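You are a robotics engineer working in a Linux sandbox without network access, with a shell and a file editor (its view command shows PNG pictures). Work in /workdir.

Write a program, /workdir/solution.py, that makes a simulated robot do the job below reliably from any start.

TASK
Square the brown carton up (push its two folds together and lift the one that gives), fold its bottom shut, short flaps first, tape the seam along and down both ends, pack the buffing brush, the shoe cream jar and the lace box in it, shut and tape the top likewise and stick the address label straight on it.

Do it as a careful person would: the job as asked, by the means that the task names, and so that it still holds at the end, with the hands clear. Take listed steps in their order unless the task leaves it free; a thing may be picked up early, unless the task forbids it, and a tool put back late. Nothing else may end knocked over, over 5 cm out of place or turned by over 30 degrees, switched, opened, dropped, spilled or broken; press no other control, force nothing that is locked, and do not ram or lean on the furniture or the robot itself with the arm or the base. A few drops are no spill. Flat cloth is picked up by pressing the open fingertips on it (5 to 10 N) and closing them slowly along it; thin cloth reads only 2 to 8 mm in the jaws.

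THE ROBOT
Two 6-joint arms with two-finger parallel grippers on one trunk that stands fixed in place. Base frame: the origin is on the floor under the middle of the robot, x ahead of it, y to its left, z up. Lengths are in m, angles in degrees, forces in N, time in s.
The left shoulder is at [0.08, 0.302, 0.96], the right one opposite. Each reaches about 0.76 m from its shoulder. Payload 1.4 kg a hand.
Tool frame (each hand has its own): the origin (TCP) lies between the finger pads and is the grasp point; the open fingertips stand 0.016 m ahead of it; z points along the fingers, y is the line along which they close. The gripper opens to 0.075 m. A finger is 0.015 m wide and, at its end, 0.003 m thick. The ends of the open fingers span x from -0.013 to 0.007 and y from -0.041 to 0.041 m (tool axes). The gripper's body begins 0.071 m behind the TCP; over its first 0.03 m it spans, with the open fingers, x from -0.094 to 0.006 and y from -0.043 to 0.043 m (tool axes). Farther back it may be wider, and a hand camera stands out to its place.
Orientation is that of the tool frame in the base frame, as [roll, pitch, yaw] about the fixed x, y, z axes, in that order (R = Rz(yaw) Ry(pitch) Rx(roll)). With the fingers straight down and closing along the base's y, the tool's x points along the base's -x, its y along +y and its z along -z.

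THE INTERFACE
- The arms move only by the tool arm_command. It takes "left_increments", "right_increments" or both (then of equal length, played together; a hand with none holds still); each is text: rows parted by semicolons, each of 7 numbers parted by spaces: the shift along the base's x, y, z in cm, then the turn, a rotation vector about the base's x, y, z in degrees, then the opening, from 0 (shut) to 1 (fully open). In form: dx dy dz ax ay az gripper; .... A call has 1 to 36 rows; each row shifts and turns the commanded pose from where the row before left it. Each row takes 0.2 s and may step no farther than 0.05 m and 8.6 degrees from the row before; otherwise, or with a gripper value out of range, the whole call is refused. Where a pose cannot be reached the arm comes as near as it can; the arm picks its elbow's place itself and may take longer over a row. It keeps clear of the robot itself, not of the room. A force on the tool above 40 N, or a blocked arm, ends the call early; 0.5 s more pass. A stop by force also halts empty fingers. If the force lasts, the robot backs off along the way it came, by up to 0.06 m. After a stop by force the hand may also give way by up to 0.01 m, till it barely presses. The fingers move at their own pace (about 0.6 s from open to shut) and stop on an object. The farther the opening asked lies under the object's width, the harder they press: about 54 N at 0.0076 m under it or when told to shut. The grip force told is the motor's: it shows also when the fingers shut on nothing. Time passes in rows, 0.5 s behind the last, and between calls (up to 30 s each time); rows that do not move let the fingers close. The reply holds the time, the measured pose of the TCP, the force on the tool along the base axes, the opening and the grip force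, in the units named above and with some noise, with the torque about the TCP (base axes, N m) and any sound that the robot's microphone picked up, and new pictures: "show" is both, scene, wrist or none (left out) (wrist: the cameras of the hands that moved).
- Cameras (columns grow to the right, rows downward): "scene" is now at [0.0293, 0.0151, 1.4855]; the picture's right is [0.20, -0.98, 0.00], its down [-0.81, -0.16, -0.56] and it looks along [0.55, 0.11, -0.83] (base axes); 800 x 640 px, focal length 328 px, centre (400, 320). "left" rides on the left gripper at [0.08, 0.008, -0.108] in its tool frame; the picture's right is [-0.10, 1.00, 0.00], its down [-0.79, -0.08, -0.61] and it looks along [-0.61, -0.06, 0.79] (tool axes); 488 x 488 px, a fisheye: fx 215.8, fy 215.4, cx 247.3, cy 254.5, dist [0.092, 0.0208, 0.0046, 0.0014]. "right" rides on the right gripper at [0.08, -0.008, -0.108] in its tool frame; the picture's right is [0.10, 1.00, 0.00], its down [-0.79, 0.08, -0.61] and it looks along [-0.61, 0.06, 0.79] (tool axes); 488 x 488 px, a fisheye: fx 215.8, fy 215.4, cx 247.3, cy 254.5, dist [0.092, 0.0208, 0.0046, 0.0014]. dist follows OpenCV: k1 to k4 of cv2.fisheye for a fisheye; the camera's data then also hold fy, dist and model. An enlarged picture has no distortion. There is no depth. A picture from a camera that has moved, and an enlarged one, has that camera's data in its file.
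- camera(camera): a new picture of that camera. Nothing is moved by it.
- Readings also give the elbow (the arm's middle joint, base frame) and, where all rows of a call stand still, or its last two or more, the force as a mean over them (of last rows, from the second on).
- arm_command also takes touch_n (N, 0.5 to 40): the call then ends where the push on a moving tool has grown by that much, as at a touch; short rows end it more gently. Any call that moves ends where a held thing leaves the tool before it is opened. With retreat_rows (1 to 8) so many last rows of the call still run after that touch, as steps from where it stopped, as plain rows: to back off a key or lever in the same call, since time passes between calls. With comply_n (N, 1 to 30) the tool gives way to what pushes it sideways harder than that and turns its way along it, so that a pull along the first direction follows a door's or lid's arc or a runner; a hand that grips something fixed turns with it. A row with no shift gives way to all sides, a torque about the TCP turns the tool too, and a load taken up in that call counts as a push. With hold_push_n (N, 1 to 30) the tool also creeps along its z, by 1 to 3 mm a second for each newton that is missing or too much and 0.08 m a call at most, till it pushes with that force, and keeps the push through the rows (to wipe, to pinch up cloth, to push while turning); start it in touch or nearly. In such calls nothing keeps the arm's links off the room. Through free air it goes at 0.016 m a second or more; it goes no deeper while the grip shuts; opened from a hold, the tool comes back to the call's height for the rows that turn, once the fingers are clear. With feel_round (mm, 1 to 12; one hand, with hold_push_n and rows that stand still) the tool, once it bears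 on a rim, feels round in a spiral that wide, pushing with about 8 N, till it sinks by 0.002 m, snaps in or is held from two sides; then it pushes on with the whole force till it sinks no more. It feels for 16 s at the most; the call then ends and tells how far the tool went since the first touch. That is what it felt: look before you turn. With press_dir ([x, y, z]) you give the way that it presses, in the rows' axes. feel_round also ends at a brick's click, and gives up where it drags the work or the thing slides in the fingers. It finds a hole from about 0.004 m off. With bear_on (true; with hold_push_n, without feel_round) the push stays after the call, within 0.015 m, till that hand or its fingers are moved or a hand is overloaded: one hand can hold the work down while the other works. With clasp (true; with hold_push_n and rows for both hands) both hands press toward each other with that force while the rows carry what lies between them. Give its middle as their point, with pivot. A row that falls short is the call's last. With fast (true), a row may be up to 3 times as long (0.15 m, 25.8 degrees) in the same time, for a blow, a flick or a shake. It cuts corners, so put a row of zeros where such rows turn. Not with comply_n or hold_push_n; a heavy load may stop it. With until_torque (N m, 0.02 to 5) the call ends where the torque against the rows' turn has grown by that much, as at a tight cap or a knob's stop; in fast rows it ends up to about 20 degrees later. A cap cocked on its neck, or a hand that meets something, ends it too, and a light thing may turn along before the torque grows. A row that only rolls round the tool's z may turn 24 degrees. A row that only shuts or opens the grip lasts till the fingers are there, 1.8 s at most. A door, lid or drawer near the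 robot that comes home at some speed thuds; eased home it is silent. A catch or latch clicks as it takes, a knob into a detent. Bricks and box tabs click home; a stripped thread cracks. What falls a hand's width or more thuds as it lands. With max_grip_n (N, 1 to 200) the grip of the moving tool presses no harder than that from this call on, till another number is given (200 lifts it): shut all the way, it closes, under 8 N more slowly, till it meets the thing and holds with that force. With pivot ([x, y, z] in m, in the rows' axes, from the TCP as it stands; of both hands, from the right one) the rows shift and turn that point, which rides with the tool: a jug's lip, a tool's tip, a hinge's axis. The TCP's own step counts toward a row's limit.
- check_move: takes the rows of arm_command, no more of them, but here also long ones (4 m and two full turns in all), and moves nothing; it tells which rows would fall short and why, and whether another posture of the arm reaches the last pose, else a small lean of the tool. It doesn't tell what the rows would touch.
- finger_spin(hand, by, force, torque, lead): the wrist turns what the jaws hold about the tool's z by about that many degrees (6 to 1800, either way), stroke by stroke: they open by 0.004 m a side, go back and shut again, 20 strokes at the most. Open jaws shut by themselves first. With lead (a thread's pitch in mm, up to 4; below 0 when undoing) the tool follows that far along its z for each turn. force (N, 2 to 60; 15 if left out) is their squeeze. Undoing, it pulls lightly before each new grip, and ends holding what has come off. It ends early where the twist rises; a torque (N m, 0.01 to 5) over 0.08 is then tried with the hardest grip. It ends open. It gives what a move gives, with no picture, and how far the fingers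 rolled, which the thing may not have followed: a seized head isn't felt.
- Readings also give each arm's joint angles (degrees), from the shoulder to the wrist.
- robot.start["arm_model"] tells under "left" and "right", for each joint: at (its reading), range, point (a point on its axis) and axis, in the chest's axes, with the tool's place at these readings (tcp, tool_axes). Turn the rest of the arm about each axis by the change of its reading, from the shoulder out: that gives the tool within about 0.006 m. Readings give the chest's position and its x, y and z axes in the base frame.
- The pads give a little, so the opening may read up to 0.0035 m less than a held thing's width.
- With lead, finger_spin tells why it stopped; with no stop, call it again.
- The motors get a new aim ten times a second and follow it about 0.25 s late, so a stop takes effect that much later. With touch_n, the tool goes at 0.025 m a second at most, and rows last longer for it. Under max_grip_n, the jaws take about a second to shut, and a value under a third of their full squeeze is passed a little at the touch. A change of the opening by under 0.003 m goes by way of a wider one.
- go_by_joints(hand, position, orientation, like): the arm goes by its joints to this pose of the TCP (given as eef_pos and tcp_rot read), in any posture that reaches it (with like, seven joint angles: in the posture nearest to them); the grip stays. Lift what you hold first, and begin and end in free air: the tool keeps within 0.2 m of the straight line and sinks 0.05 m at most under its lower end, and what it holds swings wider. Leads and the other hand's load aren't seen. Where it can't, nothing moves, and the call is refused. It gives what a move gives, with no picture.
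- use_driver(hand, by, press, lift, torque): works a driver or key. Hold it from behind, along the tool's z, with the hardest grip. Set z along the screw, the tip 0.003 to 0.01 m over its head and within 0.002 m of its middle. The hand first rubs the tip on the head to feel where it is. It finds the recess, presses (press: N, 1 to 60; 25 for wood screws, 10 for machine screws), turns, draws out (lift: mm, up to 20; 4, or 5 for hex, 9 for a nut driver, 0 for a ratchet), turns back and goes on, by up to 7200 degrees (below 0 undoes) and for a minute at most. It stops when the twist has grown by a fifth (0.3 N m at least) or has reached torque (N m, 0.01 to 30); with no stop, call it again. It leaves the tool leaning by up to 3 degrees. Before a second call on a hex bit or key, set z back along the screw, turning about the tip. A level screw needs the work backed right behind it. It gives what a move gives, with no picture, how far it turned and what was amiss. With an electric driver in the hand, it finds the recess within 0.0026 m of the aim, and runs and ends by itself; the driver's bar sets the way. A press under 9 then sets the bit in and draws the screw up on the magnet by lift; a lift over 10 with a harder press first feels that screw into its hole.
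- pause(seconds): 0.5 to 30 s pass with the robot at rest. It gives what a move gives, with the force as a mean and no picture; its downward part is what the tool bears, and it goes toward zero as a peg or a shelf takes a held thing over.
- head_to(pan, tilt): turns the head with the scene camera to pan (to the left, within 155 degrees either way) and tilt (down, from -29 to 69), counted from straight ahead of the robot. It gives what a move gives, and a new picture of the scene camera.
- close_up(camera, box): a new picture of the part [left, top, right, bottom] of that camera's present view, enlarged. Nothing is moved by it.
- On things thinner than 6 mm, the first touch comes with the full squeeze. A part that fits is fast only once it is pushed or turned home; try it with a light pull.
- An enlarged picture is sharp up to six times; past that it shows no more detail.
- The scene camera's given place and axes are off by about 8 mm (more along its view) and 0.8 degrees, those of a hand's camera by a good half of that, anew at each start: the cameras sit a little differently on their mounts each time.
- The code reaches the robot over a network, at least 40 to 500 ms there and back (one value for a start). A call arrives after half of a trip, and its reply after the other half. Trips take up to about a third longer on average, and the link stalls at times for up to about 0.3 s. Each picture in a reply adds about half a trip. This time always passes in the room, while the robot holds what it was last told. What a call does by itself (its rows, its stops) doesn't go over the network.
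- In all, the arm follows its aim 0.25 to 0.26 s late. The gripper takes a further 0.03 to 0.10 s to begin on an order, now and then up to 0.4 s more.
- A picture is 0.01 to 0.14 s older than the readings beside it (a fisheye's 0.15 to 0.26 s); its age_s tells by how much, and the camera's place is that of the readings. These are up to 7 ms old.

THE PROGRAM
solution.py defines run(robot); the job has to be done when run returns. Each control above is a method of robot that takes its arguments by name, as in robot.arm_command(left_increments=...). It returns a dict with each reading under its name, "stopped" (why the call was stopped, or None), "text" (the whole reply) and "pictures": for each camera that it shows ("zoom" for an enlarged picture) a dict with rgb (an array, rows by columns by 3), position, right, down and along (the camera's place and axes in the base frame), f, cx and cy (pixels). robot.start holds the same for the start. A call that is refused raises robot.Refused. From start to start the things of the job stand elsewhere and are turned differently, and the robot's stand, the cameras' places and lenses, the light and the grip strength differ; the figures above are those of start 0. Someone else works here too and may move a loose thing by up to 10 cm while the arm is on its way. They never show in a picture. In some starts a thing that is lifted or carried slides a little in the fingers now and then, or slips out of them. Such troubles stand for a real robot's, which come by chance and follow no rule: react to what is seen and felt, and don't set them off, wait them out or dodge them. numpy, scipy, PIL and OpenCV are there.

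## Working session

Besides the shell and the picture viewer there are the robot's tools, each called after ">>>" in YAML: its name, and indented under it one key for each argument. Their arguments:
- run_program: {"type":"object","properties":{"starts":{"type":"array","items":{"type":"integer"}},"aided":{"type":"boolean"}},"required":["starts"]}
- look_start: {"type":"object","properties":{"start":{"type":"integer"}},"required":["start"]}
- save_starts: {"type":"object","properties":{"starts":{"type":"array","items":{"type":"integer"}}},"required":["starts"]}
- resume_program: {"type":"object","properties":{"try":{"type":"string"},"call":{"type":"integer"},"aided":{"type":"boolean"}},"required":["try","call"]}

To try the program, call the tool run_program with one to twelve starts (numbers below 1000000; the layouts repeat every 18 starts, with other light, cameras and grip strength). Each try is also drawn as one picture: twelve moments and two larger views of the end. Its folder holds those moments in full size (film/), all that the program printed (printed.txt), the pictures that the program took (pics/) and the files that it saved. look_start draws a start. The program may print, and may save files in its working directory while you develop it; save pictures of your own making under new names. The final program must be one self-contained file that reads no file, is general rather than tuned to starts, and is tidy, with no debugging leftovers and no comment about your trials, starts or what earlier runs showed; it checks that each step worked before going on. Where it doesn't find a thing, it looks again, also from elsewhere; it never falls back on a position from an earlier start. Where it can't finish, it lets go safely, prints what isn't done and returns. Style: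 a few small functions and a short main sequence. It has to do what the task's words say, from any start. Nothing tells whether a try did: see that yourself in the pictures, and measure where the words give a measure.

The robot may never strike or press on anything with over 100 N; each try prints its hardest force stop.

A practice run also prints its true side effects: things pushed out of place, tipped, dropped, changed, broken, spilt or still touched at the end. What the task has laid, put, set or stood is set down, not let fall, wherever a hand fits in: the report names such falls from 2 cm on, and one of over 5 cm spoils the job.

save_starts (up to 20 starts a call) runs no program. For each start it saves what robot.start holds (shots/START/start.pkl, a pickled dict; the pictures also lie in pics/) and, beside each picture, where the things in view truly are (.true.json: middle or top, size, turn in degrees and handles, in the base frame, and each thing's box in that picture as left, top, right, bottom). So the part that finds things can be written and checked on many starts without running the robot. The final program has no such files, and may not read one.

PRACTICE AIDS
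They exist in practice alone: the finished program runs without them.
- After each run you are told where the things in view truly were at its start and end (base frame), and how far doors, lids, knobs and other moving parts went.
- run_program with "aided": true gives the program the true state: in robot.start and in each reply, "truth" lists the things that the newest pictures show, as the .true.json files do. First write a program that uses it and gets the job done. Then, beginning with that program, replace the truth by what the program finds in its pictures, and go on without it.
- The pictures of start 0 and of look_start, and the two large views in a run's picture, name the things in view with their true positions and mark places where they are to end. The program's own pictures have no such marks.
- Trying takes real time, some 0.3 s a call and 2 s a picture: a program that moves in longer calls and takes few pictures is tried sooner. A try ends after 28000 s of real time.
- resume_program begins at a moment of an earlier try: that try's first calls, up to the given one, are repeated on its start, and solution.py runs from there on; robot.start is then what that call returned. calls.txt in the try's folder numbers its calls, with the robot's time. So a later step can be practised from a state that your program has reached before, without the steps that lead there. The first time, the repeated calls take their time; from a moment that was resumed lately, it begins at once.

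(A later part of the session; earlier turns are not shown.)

```bash
cd /workdir; cat src/10_arms* src/70_main*
```

```text
# ---------------------------------------------------------------- the arms

LIMITS = np.array([[-148, 173], [-88, 118], [2, 175], [-88, 88], [2, 178], [-118, 118]], float)
STIFFNESS = vec(80, 80, 80, 10, 10, 10)             # of the motors, N m / rad
FLEX = vec(0, 0.05, 0.05, 0.6, 1.3, 1.3)            # give that the motors don't see, degrees / N m
MOST_GIVE = 0.108, 0.46                             # of a pushing arm: m at the tool, rad at a joint
FRICTION = vec(0.25, 0.55, 0.6, 0.45, 0.4, 0.33)    # how far a moving joint trails its aim
TCP, TIP = np.zeros(3), vec(-0.003, 0, 0.016)       # points in the tool frame
CAMERA, CHEST_CORNER = vec(0.08, 0, -0.108), vec(0.19, 0, 0.865)
OPENING = 0.075
READY = vec(-7, 3, 104, 73, 90, 0)                  # joint angles: over the table's near edge
ASIDE = vec(-78, 10, 96, 74, 90, 0)                 # joint angles: out of the head camera's view


def chain(hand, q):
    """Points on the six joints, their axes, and the tool's place and axes at the angles q."""
    s = SIDE[hand]
    out = vec(cos(q[0]), -s * sin(q[0]), 0)
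    side = vec(-out[1], out[0], 0)

    def leaning(degrees):
        return sin(degrees) * out + cos(degrees) * Z

    shoulder = vec(0.06, 0.3 * s, 0.96) + 0.02 * out
    elbow = shoulder + 0.264 * leaning(q[1])
    wrist = elbow + 0.245 * leaning(q[1] + q[2]) + 0.06 * leaning(q[1] + q[2] - 90)
    ahead, under = leaning(sum(q[1:4])), leaning(sum(q[1:4]) + 90)
    knuckle = wrist + 0.074 * ahead
    z = sin(q[4]) * ahead - s * cos(q[4]) * side
    R = frame(z, rot(z, -s * q[5]) @ under)
    points = np.array([shoulder - 0.02 * out, shoulder, elbow, wrist, knuckle, knuckle])
    axes = np.array([-s * Z, side, side, side, -s * under, -s * z])
    return points, axes, knuckle + R @ vec(0.044, 0, 0.1663), R


def tool_pose(hand, q):
    return chain(hand, q)[2:]


def jacobian(hand, q, at):
    """How far the tool's point `at` moves for each radian of each joint."""
    points, axes, p, R = chain(hand, q)
    return np.cross(axes, p + R @ at - points).T


def joints_for(hand, p, R):
    """The joint angles for a tool pose, or None if it is too far."""
    s = SIDE[hand]
    w = p - R @ vec(0.044, 0, 0.1663) - vec(0.06, 0.3 * s, 0.96)
    out = unit(vec(w[0], w[1], 0))
    z = R[:, 2]
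    dip = bearing((z @ out, -z[2]))
    swing = np.degrees(np.arcsin(np.clip(z @ vec(-out[1], out[0], 0), -1, 1)))
    r, h = w @ out - 0.02 - 0.074 * cos(dip), w[2] + 0.074 * sin(dip)
    upper, lower = 0.264, np.hypot(0.245, 0.06)
    c = (r * r + h * h - upper ** 2 - lower ** 2) / (2 * upper * lower)
    if abs(c) > 1:
        return None
    bend = np.degrees(np.arccos(c))
    shoulder = bearing((h, r)) - bearing((upper + lower * c, lower * sin(bend)))
    elbow = bend + bearing((0.245, 0.06))
    under = -sin(dip) * out - cos(dip) * Z
    roll = bearing((under @ R[:, 0], -under @ R[:, 1]))
    return vec(-s * bearing(w), shoulder, elbow, dip - shoulder - elbow + 90, 90 + s * swing,
               -s * roll)


def margin(hand, p, R, error=0):
    """The least room at a tool pose: for the joints in degrees, for the camera in 2 mm."""
    q = joints_for(hand, p, R)
    if q is None:
        return -99
    camera = p + R @ CAMERA
    x, _, z = camera - CHEST_CORNER
    gap = min(max(x, z), norm(camera - (0.08, 0.3 * SIDE[hand], 0.96)) - 0.095)
    return min(*(q - error - LIMITS[:, 0]), *(LIMITS[:, 1] - q + error), q[2] - 22, 500 * gap)


def hand_balls(hand, p, R, grip):
    """Rows of x, y, z and radius that together fill a hand and its forearm."""
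    half = grip * OPENING / 2
    balls = [(x, s * (half + y), z, r) for s in (1, -1) for x, y, z, r in (
        (-0.003, 0.002, 0.01, 0.006), (-0.03, 0.008, -0.025, 0.012),
        (-0.075, 0.016, -0.058, 0.014), (-0.006, 0.016, -0.058, 0.014))]
    balls += [(x, y, -0.086, 0.017) for x in (-0.08, -0.044, -0.008) for y in (-0.028, 0.028)]
    balls += [(-0.044, 0, -0.125, 0.035), (-0.044, 0, -0.166, 0.045), (*CAMERA, 0.02)]
    balls = np.array(balls)
    balls[:, :3] = p + balls[:, :3] @ R.T
    (_, _, elbow, wrist, knuckle, _), axes = chain(hand, joints_for(hand, p, R))[:2]
    motor = knuckle + 0.08 * SIDE[hand] * axes[4]
    return np.vstack([balls, (*motor, 0.045), (*wrist, 0.045), (*mix(wrist, elbow, 0.3), 0.04)])


def distance(points, place, blocks):
    """How far each point is from blocks that stand at a place; below zero inside of them."""
    own = place.own(points)
    beyond = np.array([np.maximum(b.min(0) - own, own - b.max(0)) for b in blocks])
    return (norm(np.maximum(beyond, 0)) + np.minimum(beyond.max(-1), 0)).min(0)


def clearance(balls, places):
    """The least gap between balls and the things that stand at these places."""
    return min(((distance(balls[:, :3], place, thing.bulk) - balls[:, 3]).min()
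                for thing, place in places.items()), default=1)


def to(p=None, R=None, grip=None, push=None, at=None, finger=None):
    """A waypoint: the tool's point `at` (on one finger, if named) goes to p and pushes so hard.

    Whatever is left out stays as it was.
    """
    given = dict(p=p, R=R, grip=grip, push=push, at=at, finger=finger)
    return {key: value for key, value in given.items() if value is not None}


class Arm:
    """One soft arm: where it truly is, and what to tell it so that it gets and pushes somewhere."""

    def __init__(self, hand, reply):
        self.hand = hand
        self.error = np.zeros(9)            # of the readings: six joint angles and a shift
        self.bend = np.zeros(6)
        self.at, self.finger, self.load = TCP, 0, None
        self.grip = 0 if reply[hand + '_grip_force'] > 5 else reply[hand + '_finger_gap'] / OPENING
        self.read(reply)
        self.reset()

    def read(self, reply):
        turned = Rotation.from_euler('xyz', reply[self.hand + '_tcp_rot'], degrees=True)
        self.reading = np.array(reply[self.hand + '_eef_pos']), turned.as_matrix()
        q = joints_for(self.hand, *self.reading)
        self.read_q = np.delete(reply[self.hand + '_joint angles'], 2) if q is None else q
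        self.true_q = self.read_q + self.error[:6] + self.bend
        self.true_p, self.true_R = self.pose(self.true_q)
        self.gap = reply[self.hand + '_finger_gap']

    def pose(self, q):
        p, R = tool_pose(self.hand, q)
        return p + self.error[6:], R

    def rest(self):
        """Takes the place where the arm is as its aim."""
        self.p, self.R, self.q = self.now(), self.true_R, self.true_q
        self.push, self.bias, self.way = np.zeros(3), np.zeros(6), np.zeros(6)

    def reset(self):
        """Takes the place where the arm is as its last command, too."""
        self.told = self.reading
        self.rest()

    def point(self):
        return self.at + Y * self.finger * self.grip * OPENING / 2

    def now(self):
        return self.true_p + self.true_R @ self.point()

    def lag(self):
        return self.p - self.now()

    def use(self, at=None, finger=None):
        """Makes another point of the tool the one that is steered."""
        old = self.point()
        if at is not None:
            self.at, self.finger = at, 0
        if finger is not None:
            self.finger = finger
        self.p = self.p + self.R @ (self.point() - old)

    def solve(self, p, R):
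        q = joints_for(self.hand, p - R @ self.point() - self.error[6:], R)
        require(q is not None, f'the {self.hand} arm cannot reach so far')
        return q

    def stiffness(self):
        J = jacobian(self.hand, self.q, self.point())
        return np.linalg.inv(J @ (J / STIFFNESS).T)

    def command(self):
        """The pose and opening to ask for, allowing for friction, load and the push."""
        q = self.solve(self.p, self.R)
        self.way = np.where(abs(q - self.q) > 0.03, np.sign(q - self.q), self.way)
        self.q = q
        torque = jacobian(self.hand, q, self.point()).T @ self.push
        give = torque / STIFFNESS
        torque /= max(1, *vec(norm(jacobian(self.hand, q, TCP) @ give), abs(give).max()) / MOST_GIVE)
        if self.load is not None:
            weight, centre = self.load
            torque += jacobian(self.hand, q, centre)[2] * weight
        self.bend = -FLEX * torque
        asked = (q - self.error[:6] - self.bend + self.bias + self.way * FRICTION
                 + np.degrees(torque / STIFFNESS))
        asked = np.clip(asked, LIMITS[:, 0] + 0.3, LIMITS[:, 1] - 0.3)
        return (*tool_pose(self.hand, asked), min(self.grip, 1))

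    def correct(self, joints=6):
        """Shifts the command by what the first so many joints have fallen short."""
        short = (self.q - self.true_q) * (np.arange(6) < joints)
        reverses = (abs(short) > 0.12) & (short * self.way < 0)
        self.bias = self.bias + 0.8 * short + 0.6 * reverses * self.way * FRICTION
        self.way = np.where(reverses, -self.way, self.way)
        return self.command()


class Bot:
    """Both arms and the cameras."""

    def __init__(self, robot, places):
        self.robot, self.places = robot, places
        self.reply = robot.pause(seconds=0.5)
        self.arms = {hand: Arm(hand, self.reply) for hand in SIDE}
        self.left, self.right = self.arms.values()
        self.mounts = {camera: np.zeros(6) for camera in ('scene', *SIDE)}
        self.overview = None

    def go(self, left=None, right=None, speed=0.2, spin=50, **options):
        """Takes one or both hands through a waypoint or a list of them, in step."""
        paths = {hand: [path] if isinstance(path, dict) else path
                 for hand, path in zip(SIDE, (left, right)) if path is not None}
        rows = {hand: [] for hand in paths}
        for i in range(max(map(len, paths.values()))):
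            legs = {hand: self.leg(hand, path[i] if i < len(path) else {})
                    for hand, path in paths.items()}
            count = max(max(norm(new.p - old.p) / (0.2 * speed),
                            norm(turn_between(old.R, new.R)) / (0.2 * spin),
                            norm(new.push - old.push) / 3,
                            6 * abs((new.grip - old.grip) * self.arms[hand].finger))
                        for hand, (old, new) in legs.items())
            for t, hand in product(np.linspace(0, 1, int(count) + 2)[1:], legs):
                arm, (old, new) = self.arms[hand], legs[hand]
                arm.R = from_rotvec(turn_between(old.R, new.R) * t) @ old.R
                arm.p, arm.grip = mix(old.p, new.p, t), mix(old.grip, new.grip, t)
                arm.push = mix(old.push, new.push, t)
                rows[hand].append(arm.command())
        self.send(rows, **options)

    def leg(self, hand, waypoint):
        arm = self.arms[hand]
        arm.use(waypoint.get('at'), waypoint.get('finger'))
        old = Aim(arm.p, arm.R, arm.grip, arm.push)
        return old, old._replace(**{key: waypoint[key] for key in Aim._fields if key in waypoint})

    def move(self, hand, *path, **options):
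        self.go(**{hand: list(path)}, **options)

    def together(self, pose, *steps, **options):
        """Takes both hands through the waypoints that pose(hand, *step) gives."""
        self.go(*([pose(hand, *step) for step in steps] for hand in SIDE), **options)

    def travel(self, left=None, right=None):
        """Takes free hands to a waypoint, or to joint angles, by turning each joint evenly."""
        legs = {}
        for arm, goal in zip(self.arms.values(), (left, right)):
            if isinstance(goal, dict):
                arm.use(goal.get('at'), goal.get('finger'))
                arm.grip = goal.get('grip', arm.grip)
                goal = arm.solve(goal['p'], goal['R'])
            if goal is not None:
                legs[arm] = arm.q, goal
        count = int(max(abs(end - start).max() for start, end in legs.values()) / 11) + 2
        rows = {arm.hand: [] for arm in legs}
        for arm, (start, end) in legs.items():
            for p, arm.R in self.hopping(arm, np.linspace(start, end, count)):
                arm.p, arm.push = p + arm.R @ arm.point(), FREE
                rows[arm.hand].append(arm.command())
        self.send(rows)

    def hopping(self, arm, postures):
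        """The tool's poses after the first, raised where the arm would come too near a thing."""
        poses = [arm.pose(q) for q in postures]
        balls = [hand_balls(arm.hand, *tool_pose(arm.hand, q), arm.grip) for q in postures]
        gaps = [clearance(some, self.places) for some in balls]
        enough = min(0.02, gaps[0], gaps[-1])
        rises = vec(*(next((up for up in np.arange(0, 0.07, 0.01) if gap >= enough
                            or clearance(some + (0, 0, up, 0), self.places) >= enough), 0)
                      for some, gap in zip(balls, gaps)))
        steps = np.arange(len(poses))
        rises = (rises - 0.015 * abs(steps - steps[:, None])).max(1)
        return [(p + Z * rise, R) for (p, R), rise in zip(poses, rises)][1:] + poses[-1:]

    def settle(self, *hands, tries=1, within=0.0012):
        """Brings hands nearer to their aims, unless they are so far off that they must be held up."""
        for _ in range(tries):
            rows = {hand: [self.arms[hand].correct()] for hand in hands or SIDE
                    if within < norm(self.arms[hand].lag()) < 0.018}
            if rows:
                self.send(rows)

    def send(self, rows, **options):
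        lines = {hand: [] for hand in rows}
        for commands in zip(*rows.values()):
            steps = [np.r_[100 * (p - self.arms[hand].told[0]),
                           turn_between(self.arms[hand].told[1], R)]
                     for hand, (p, R, _) in zip(rows, commands)]
            parts = 1 + int(max(max(norm(step[:3]) / 4.9, norm(step[3:]) / 8.5) for step in steps))
            for hand, step, (p, R, grip) in zip(rows, steps, commands):
                lines[hand] += [' '.join(f'{x:.4f}' for x in (*step / parts, grip))] * parts
                self.arms[hand].told = p, R
        for i in range(0, len(lines[hand]), 36):
            texts = {hand + '_increments': ';'.join(lines[hand][i:i + 36]) for hand in lines}
            self.take(self.robot.arm_command(**texts, **options))

    def take(self, reply):
        self.reply = reply
        for arm in self.arms.values():
            arm.read(reply)
        if reply['stopped'] or 'out of reach' in reply['text']:
            for arm in self.arms.values():
                arm.reset()
            raise Failed(reply['stopped'] or 'a pose was out of reach')

    def pause(self, seconds):
        self.take(self.robot.pause(seconds=seconds))

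    def heard(self, sound):
        lines = self.reply['text'].split('\n')
        return any(line.startswith('heard') and sound in line for line in lines)

    def view(self, picture, camera):
        if camera == 'scene':
            return View(picture).mounted(self.mounts[camera])
        arm = self.arms[camera]
        view = View(picture).carried(arm.reading, (arm.true_p, arm.true_R))
        return view.mounted(self.mounts[camera])

    def look(self, point, radius):
        """An enlarged picture of a place, from the head."""
        width, height = self.overview.size
        half = np.clip(self.overview.f * radius / norm(point - self.overview.position), 54, 300)
        half = vec(half * width / height, half)
        middle = np.clip(self.overview.project(point), half, vec(width, height) - half)
        box = [int(x) for x in (*(middle - half), *(middle + half))]
        return self.view(self.robot.close_up(camera='scene', box=box)['pictures']['zoom'], 'scene')

    def look_from(self, hand):
        return self.view(self.robot.camera(camera=hand)['pictures'][hand], hand)


Aim = namedtuple('Aim', 'p R grip push')
FREE = np.zeros(3)



# ---------------------------------------------------------------- the whole job

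def park_gun(job):
    move_gun(job, job.gun_stand)


def straighten(job):
    slide(job, job.turning_spot)


def put_gun_back(job):
    home = job.homes[GUN]
    slide(job, job.turning_spot._replace(y=max(job.turning_spot.y, home.y + 0.24)))
    move_gun(job, home)


def shutting(end):
    """The steps that fold and tape one end of the carton."""
    return [*((f'fold the {hand} short flap of the {end}', step, hand)
              for step in (crease_short_flap, set_short_flap) for hand in SIDE),
            (f'fold the long flaps of the {end}', bring_to_taping),
            (f'tape the {end}', seal)]


STEPS = [('look over the table', survey),
         ('make room on the right', make_room, JAR),
         ('lay the tape gun ready', park_gun),
         *(('make room on the left', make_room, thing) for thing in (BRUSH, LACES)),
         ('square the carton up', square_up),
         ('stand it bottom up', tip_over, 1),
         *shutting('bottom'),
         ('turn it straight', straighten),
         ('lay it on its side', tip_over, 2),
         ('stand it upright', tip_over, 3),
         *((f'pack the {thing.name}', pack, thing) for thing in (BRUSH, JAR, LACES)),
         *shutting('top'),
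         ('stick the label on', label),
         ('put the tape gun back', put_gun_back)]


def back_off(job, hand):
    """Takes the push off a hand, frees it of what it pinches or has lost, and draws it back."""
    bot, arm = job.bot, job.bot.arms[hand]
    arm.use(TCP)
    arm.rest()
    lost(job, hand)
    if hand not in job.held:
        bot.move(hand, to(grip=max(arm.grip, 0.4)), max_grip_n=200)
    bot.move(hand, to(np.minimum(arm.p - arm.R[:, 2] * 0.04 + Z * 0.02, 1)), speed=0.08)
    if hand not in job.held:
        arm.reset()


def set_back(job, hand):
    if hand in job.held:
        thing, grasp = job.held[hand]
        job.bot.travel(**{hand: holding(grasp, job.places[thing], HOVER)})
        put(job, hand, job.places[thing])


def retire(job, hand):
    job.bot.travel(**{hand: READY})
    job.bot.arms[hand].reset()


def let_go(job):
    """Brings the hands clear and empty from wherever a step has broken off."""
    for move, hand in product((back_off, set_back, retire), ('right', 'left')):
        with suppress(Failed, job.bot.robot.Refused):
            move(job, hand)


@contextmanager
def tolerance(job):
    """Ends what is being done at a failure, with the hands let go."""
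    try:
        yield
    except (Failed, job.bot.robot.Refused) as failure:
        print(f'Trouble: {failure}.')
        let_go(job)


def carry_out(job, step, *details):
    """Tries a step a few times. Tells whether it worked."""
    for _ in range(4):
        with tolerance(job):
            step(job, *details)
            return True
    return False


def run(robot):
    job = Job(robot)
    for number, (_, *step) in enumerate(STEPS):
        if not carry_out(job, *step):
            print('Not done:', '; '.join(dict.fromkeys(name for name, *_ in STEPS[number:])))
            return
    print('The carton is packed, taped and labelled.')
```

```bash
cd /workdir; cat src/40_job*
```

```text
# ---------------------------------------------------------------- the state of the job

HOLDING_FOLD = rot(X, -28) @ DOWN       # the left tool's axes in the flat carton's


class Job:
    """The robot, and what it knows of the table and the things on it."""

    def __init__(self, robot):
        self.places, self.homes, self.held = {}, {}, {}
        self.bot = Bot(robot, self.places)
        self.blue = None
        self.front = self.right_edge = self.left_edge = None
        self.gun_stand = self.flat_spot = self.turning_spot = self.packing_spot = None
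        self.carton = None          # at the height of its upper hinges, if it stands
        self.turns = 0              # how many quarter turns it has been tipped
        self.folds = [0, 0, 0, 0]
        self.fold_height = 0.0105   # where to push against the flat carton

    def sight(self, point, radius):
        return Sight(self.bot.look(point, radius), self.blue)

    def free_hands(self):
        return [hand for hand, arm in self.bot.arms.items()
                if hand not in self.held and not arm.push.any()]

    def whole_table(self):
        """A sight of all the table, with the free hands out of the way."""
        free = self.free_hands()
        for posture in (READY, ASIDE):
            self.bot.travel(**{hand: posture for hand in free})
        sight = self.sight(vec(0.45, 0, TABLE), 0.62)
        self.bot.travel(**{hand: READY for hand in free})
        return sight

    def seen_from(self, hand, thing, around=None):
        with suppress(Failed):
            return Sight(self.bot.look_from(hand)).locate(thing, around)
        return None

    def find(self, thing, last=None):
        """Looks for a thing where it was, then all over the table, and then from the hands."""
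        last = last or self.places.get(thing)
        place = last and self.sight(last.at(), 0.25).locate(thing, last)
        place = place or self.whole_table().locate(thing)
        for hand in self.free_hands():
            place = place or self.seen_from(hand, thing)
        require(place, f'the {thing.name} is not to be found')
        self.places[thing] = place
        return place

    def carton_parts(self, x):
        if self.turns % 2:
            parts = standing(self.carton.z, *x[3:])
        else:
            parts = lying(SHUT_END if self.turns else OPEN_END, x[3])
        return [Place(*x[:3]).placed(part) for part in parts]

    def see_carton(self):
        """Finds the carton anew. Gives the sight, and how far it leans or its flaps are folded."""
        sprung = [[*np.minimum(self.folds[:2], SPRUNG), *self.folds[2:]]] * (max(self.folds) == 90)
        guesses = {0: ([0], [-45], [-80]), 2: ([0],)}.get(self.turns, [*sprung, self.folds])
        starts = [(*self.carton[:2], self.carton.yaw + turn, *angles)
                  for angles in guesses for turn in (0, -25, 25)]
        steps = (0.012, 0.012, 4, *(4 * (vec(*guesses[0]) < 60)))
        spread = (0.1, 0.1, 30, *((6,) * 4 if self.turns % 2 else (40,)))
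        for radius in (0.2, 0.32):
            sight = self.sight(self.carton._replace(z=0.09).at(), radius)
            x = sight.fit('carton', self.carton_parts, starts, steps, spread)
            parts = self.carton_parts(x)
            if (sight.share('carton', parts) > 0.35 and sight.share('table', parts) < 0.05
                    and sight.spill('carton', parts) < 0.25 and self.carton.near(Place(*x[:3]), 0.15, 60)):
                self.carton = Place(*x[:3], self.carton.z)
                return sight, x[3:]
        raise Failed('the carton does not look as it should')

    def ease(self, hand, waypoints, but=None):
        """The least room at the waypoints: for the joints in degrees, for the hand in 2 mm."""
        least, others = 30, {thing: at for thing, at in self.places.items() if thing is not but}
        for w in waypoints:
            p = w['p'] - w['R'] @ w.get('at', TCP)
            least = min(least, margin(hand, p, w['R'], self.bot.arms[hand].error[:6]))
            if least > 0:
                balls = hand_balls(hand, p, w['R'], w.get('grip', 1))
                gap = min(clearance(balls, others), *(balls[:, 2] - balls[:, 3] - TABLE + 0.015))
                least = min(least, np.logaddexp(0, 500 * gap))
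        return least


def survey(job):
    """Calibrates the robot and finds all things."""
    job.places.clear()
    bot = job.bot = Bot(job.bot.robot, job.places)
    points = calibrate(bot)
    job.blue = table_blue(bot.overview)
    flat = job.sight(vec(0.45, 0, TABLE), 0.45).locate(FLAT)
    require(flat, 'the flat carton is not to be found')
    own = flat.own(points) - Z * FLAT.bulk[0][:, 2].max()
    on_flat = (abs(own) < (0.12, 0.18, 0.025)).all(1)
    if on_flat.sum() > 10:
        rise = -np.median(own[on_flat, 2])
        correct(bot, dict(scene=np.r_[bot.overview.axes[2] * rise, 0, 0, 0],
                          **{hand: np.r_[np.zeros(14), rise] for hand in SIDE}))
    sight = job.sight(vec(0.45, 0, TABLE), 0.62)
    job.front, job.right_edge, job.left_edge = sight.table_edges()
    for thing in (FLAT, GUN, JAR, BRUSH, LACES, LABEL):
        job.find(thing, sight.locate(thing))
    plan(job)
    bot.travel(READY, READY)


def plan(job):
    """Picks the spots where the gun waits, the carton is squared up and it is turned over."""
    x = max(0.36, job.front + 0.10)
    job.gun_stand = Place(0.495, max(job.right_edge + 0.075, -0.48), -105)
    job.turning_spot = Place(x, -0.045, -3)
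    job.packing_spot = Place(max(0.36, job.front + 0.06), -0.045, -3)

    def gap(flat):
        p = flat.at(-0.01, 0.21, 0.002) - flat.axes @ HOLDING_FOLD @ TIP
        edge = [(*flat.at(along, 0.185), 0) for along in np.linspace(-0.127, 0.127, 9)]
        balls = np.vstack([hand_balls('left', p, flat.axes @ HOLDING_FOLD, 0), edge])
        return min(clearance(balls, {LABEL: job.places[LABEL]}), 0.012)

    spots = product((0, 4, 8, 12), (-0.05, -0.065, -0.08, -0.095), (0.375, 0.36))
    job.flat_spot = max((Place(max(x, ahead), max(y, job.gun_stand.y + 0.385), yaw)
                         for yaw, y, ahead in spots), key=gap)


# ---------------------------------------------------------------- picking and placing

# The tool's place and axes in the thing's axes, the thing's width there, its weight and the squeeze.
Grasp = namedtuple('Grasp', 'hand p R width weight squeeze')
HOVER = 0.095


def holding(grasp, place, up=0, grip=None):
    return to(place.placed(grasp.p) + Z * up, place.axes @ grasp.R, grip, at=TCP)


def opened(grasp, room=0.026):
    return min((grasp.width + room) / OPENING, 1)


def easiest(job, thing, grasps, *places):
    """The grasp that leaves most room at these places, and how much."""
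    rated = [(job.ease(g.hand, [holding(g, place, up, opened(g)) for place in places
                                for up in (0, HOVER)], but=thing), g) for g in grasps]
    return max(rated, key=lambda pair: min(pair[0], 12))[::-1]


def look_down(job, hand, thing):
    """Where the camera of the hand that hovers over a thing sees it, if it does."""
    job.bot.settle(hand)
    job.bot.pause(0.5)
    return job.seen_from(hand, thing, job.places[thing])


def hover(job, thing, grasps, goals):
    """Brings an open hand over a thing that may be moved meanwhile. Gives the grasp and the place."""
    bot, confirmed = job.bot, False
    for _ in range(5):
        expected = job.places[thing]
        grasp, ease = easiest(job, thing, grasps, expected, *goals)
        require(ease > 0.1, f'the {thing.name} is out of reach')
        bot.travel(**{grasp.hand: holding(grasp, expected, HOVER, opened(grasp))})
        bot.move(grasp.hand, holding(grasp, expected, 0.06))
        place = look_down(job, grasp.hand, thing) or (confirmed and expected)
        if place:
            place = place._replace(yaw=expected.yaw + wrap(place.yaw - expected.yaw, thing.period))
            job.places[thing] = place
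            if place.near(expected, 0.015, 10):
                return grasp, place
        bot.move(grasp.hand, holding(grasp, expected, HOVER))
        confirmed = not place and norm(job.find(thing).at() - expected.at()) < 0.015
    raise Failed(f'the {thing.name} does not stay where it is')


def take(job, thing, grasp, place):
    """Closes the hovering hand on a thing and lifts it."""
    bot, hand, arm = job.bot, grasp.hand, job.bot.arms[grasp.hand]
    bot.move(hand, holding(grasp, place, 0.045), holding(grasp, place), speed=0.08)
    bot.settle(hand)
    require(norm(arm.lag()) < 0.012, f'the hand cannot reach down to the {thing.name}')
    bot.move(hand, to(grip=0), max_grip_n=grasp.squeeze)
    bot.pause(0.6)
    require(abs(arm.gap - grasp.width) < 0.006, f'the {thing.name} is not between the fingers')
    job.homes.setdefault(thing, place)
    job.held[hand] = thing, grasp
    arm.load = grasp.weight, grasp.R.T @ (vec(0.02 * (thing is GUN), 0, 0.025) - grasp.p)
    bot.move(hand, holding(grasp, place, HOVER), speed=0.1)
    check_hold(job, hand)


def pick(job, thing, grasps, *goals):
    """Takes a thing up from the table, by a grasp that also suits the places where it is to go."""
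    for _ in range(4):
        grasp, place = hover(job, thing, grasps, goals)
        try:
            take(job, thing, grasp, place)
            return grasp
        except Failed as failure:
            print(f'Trouble: {failure}.')
            job.held.pop(grasp.hand, None)
            job.bot.arms[grasp.hand].load = None
            job.bot.arms[grasp.hand].rest()
            job.bot.move(grasp.hand, to(grip=opened(grasp)), max_grip_n=200)
            job.bot.move(grasp.hand, holding(grasp, place, HOVER))
            if 'reach' in str(failure):
                grasps = [other for other in grasps if other is not grasp] or grasps
    raise Failed(f'the {thing.name} cannot be picked up')


def check_hold(job, hand):
    thing, grasp = job.held[hand]
    require(job.bot.arms[hand].gap > grasp.width / 2, f'the {thing.name} has slipped out')


def lost(job, hand):
    """The thing that has slipped out of the hand, if one has. It is taken to lie under the hand."""
    arm = job.bot.arms[hand]
    if hand in job.held:
        job.bot.pause(1)
        if arm.gap < job.held[hand][1].width / 2:
            thing, arm.load = job.held.pop(hand)[0], None
            job.places[thing] = Place(*arm.true_p[:2], job.places[thing].yaw)
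            return thing
    return None


def release(job, hand, room):
    grasp = job.held.pop(hand)[1]
    job.bot.arms[hand].load = None
    job.bot.move(hand, to(grip=opened(grasp, room), push=FREE))
    job.bot.move(hand, to(), max_grip_n=200)


def put(job, hand, place):
    """Sets the held thing down on the table."""
    bot, (thing, grasp) = job.bot, job.held[hand]
    bot.move(hand, holding(grasp, place, HOVER), holding(grasp, place, 0.02))
    bot.settle(hand)
    check_hold(job, hand)
    bot.arms[hand].load = None
    bot.move(hand, holding(grasp, place, -0.002), speed=0.04, max_grip_n=20)
    job.places[thing] = place
    release(job, hand, 0.026)
    bot.move(hand, holding(grasp, place, HOVER), speed=0.12)


def shift(job, thing, grasps, goal):
    put(job, pick(job, thing, grasps, goal).hand, goal)


def gun_grasp(way, tilt):
    """On the gun's handle, with the hand's camera towards the roll (1) or away from it (-1)."""
    return Grasp('right', vec(-0.047, -0.018, 0.027), frame(vec(sin(tilt), 0, -cos(tilt)), X * way),
                 0.022, 3.5, 200)


CARRYING, TAPING = [gun_grasp(-1, tilt) for tilt in (15, 30, 40)], gun_grasp(1, 10)


def slanted(hand, pitch, roll=0):
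    """Tool axes that point down and close across the carton, leaning away from its walls."""
    return rot(Y, -roll) @ rot(X, -SIDE[hand] * pitch) @ frame(-Z, Y * SIDE[hand])


# Where the hand lets go in the carton, how it leans, and where and how wide it holds the thing.
Berth = namedtuple('Berth', 'hand x y pitch roll along height width')
BERTHS = {BRUSH: Berth('left', 0.043, 0, 0, 22, 0, 0.021, 0.042),
          JAR: Berth('right', -0.012, 0.022, 12, 0, 0, 0.024, 0.05),
          LACES: Berth('left', -0.012, -0.035, 20, 0, 0.023, 0.021, 0.045)}


def grasps_of(thing, any_way=False):
    """The grasps that suit packing a thing, or all that will do for moving it."""
    b = BERTHS[thing]
    turns, alongs = (range(0, 360, 20), [0]) if thing is JAR else ((90, 270), (0, 0.03, -0.03))
    styles = product((0, 20, -20, 40, -40), alongs) if any_way else [(b.pitch, b.along)]
    return [Grasp(b.hand, rot(Z, turn) @ vec(0, along, b.height),
                  rot(Z, turn) @ slanted(b.hand, pitch), b.width, 0.7, 20)
            for pitch, along in styles for turn in turns]


def room_for(job, thing, spots):
    """How far a thing at each spot is from the work, the table's edges and the other things."""
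    gun, stand = job.places[GUN], job.gun_stand
    holds = (CARRYING[0], stand), (TAPING, stand), (easiest(job, GUN, CARRYING, gun)[0], gun)
    balls = np.vstack([hand_balls('right', at.placed(grasp.p), at.axes @ grasp.R, opened(grasp))
                       for grasp, at in holds if margin('right', at.placed(grasp.p), at.axes @ grasp.R) > 0])

    def room(spot):
        outline = spot.placed(thing.bulk[0])
        x, y = outline[:, :2].T
        gaps = [abs(y) - 0.29, distance(outline, stand, GUN.bulk), clearance(balls, {thing: spot})]
        if spot != job.places[thing]:
            gaps += [x - job.front, y - job.right_edge, job.left_edge - y]
            gaps += [distance(outline, at, other.bulk) for other, at in job.places.items()
                     if other is not thing]
        return min(map(np.min, gaps)) - 0.01

    return [room(spot) for spot in spots]


def handy(job, thing):
    return easiest(job, thing, grasps_of(thing), job.places[thing])[1] > 2


def set_aside(job, thing):
    """Moves a thing to the nearest spot that is out of the way and suits packing it."""
    here, grasps = job.places[thing], grasps_of(thing, any_way=True)
    eases = [easiest(job, thing, [grasp], here)[1] for grasp in grasps]
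    best = [grasp for grasp, ease in zip(grasps, eases) if ease >= min(max(eases), 6)]
    turns = (0,) if thing is JAR else (-60, -30, 0, 30, 60, 90)
    spots = [Place(x, y * SIDE[BERTHS[thing].hand], here.yaw + turn) for x, y, turn in product(
        np.arange(0.25, 0.6, 0.015), np.arange(0.33, 0.64, 0.015), turns)]
    rooms = room_for(job, thing, spots)
    order = np.minimum(rooms, 0.025) - [0.05 * norm(spot.at() - here.at()) for spot in spots]
    for i in np.argsort(-order):
        if rooms[i] > -0.008 and all(easiest(job, thing, some, spots[i])[1] > 6
                                     for some in (grasps_of(thing), best)):
            return shift(job, thing, grasps, spots[i])
    raise Failed(f'there is no free spot for the {thing.name}')


def make_room(job, thing):
    if room_for(job, thing, [job.places[thing]])[0] < 0 or not handy(job, thing):
        set_aside(job, thing)


def move_gun(job, goal):
    shift(job, GUN, CARRYING, goal)
    job.bot.travel(right=READY)
    require(job.find(GUN).near(goal, 0.025, 12), 'the tape gun is not where it was put')


def in_carton(job, hand, x, y, z, pitch, roll, grip=None, at=TCP):
    carton = job.carton._replace(z=z)
    return to(carton.at(x, y), carton.axes @ slanted(hand, pitch, roll), grip, at=at)


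def lower(job, thing):
    """Brings the held thing down to its berth, or to beside it if something is in the way."""
    bot, b = job.bot, BERTHS[thing]
    floor = 0.0077 + b.height + 0.004 * (b.roll > 0)
    for x in b.x - vec(0, 0.008, 0.016):
        bot.move(b.hand, in_carton(job, b.hand, x, b.y, floor + 0.04, b.pitch, b.roll), speed=0.08)
        bot.settle(b.hand)
        bot.move(b.hand, in_carton(job, b.hand, x, b.y, floor - 0.003, b.pitch, b.roll), speed=0.04)
        short = -bot.arms[b.hand].lag()[2]
        if short < 0.015:
            break
    require(short < 0.035, f'the {thing.name} does not get down to the floor')


def push_brush_back(job):
    """Makes room for the other things by pushing the brush against the far wall."""
    job.bot.go(to(job.bot.left.p + Z * 0.04), speed=0.1)
    job.bot.go([in_carton(job, 'left', x, -0.015, z, 9, 10, 0, TIP) for x, z in (
        (0.01, 0.07), (0, 0.055), (0, 0.026), (0.033, 0.026), (0.02, 0.03), (0.02, 0.07))], speed=0.06)


def pack(job, thing):
    """Lays a thing on the floor of the upright carton."""
    bot, b = job.bot, BERTHS[thing]
    hand, arm = b.hand, bot.arms[b.hand]
    if thing not in job.places:
        return
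    if not handy(job, thing):
        set_aside(job, thing)
    pick(job, thing, grasps_of(thing))
    job.see_carton()
    way = [in_carton(job, hand, -0.01, 0, 0.225, b.pitch + 18, 22),
           in_carton(job, hand, 0.4 * b.x, 0.5 * b.y, 0.16, b.pitch + 6, 10 + 0.3 * b.roll),
           in_carton(job, hand, 0.8 * b.x, b.y, 0.11, b.pitch, 0.7 * b.roll)]
    beside = to(vec(0.36, 0.24 * SIDE[hand], 0.97), way[0]['R'])
    bot.travel(**{hand: beside})
    bot.move(hand, way[0])
    try:
        bot.settle(hand)
        check_hold(job, hand)
        bot.move(hand, *way[1:], speed=0.08)
        lower(job, thing)
        del job.places[thing]
        release(job, hand, 0.008)
        if thing is BRUSH:
            push_brush_back(job)
    finally:
        if lost(job, hand):
            del job.places[thing]
        above = [waypoint for waypoint in way if waypoint['p'][2] > arm.true_p[2]]
        bot.move(hand, to(arm.p + Z * 0.02), *above[::-1], beside, speed=0.1)
    bot.travel(**{hand: READY})
```

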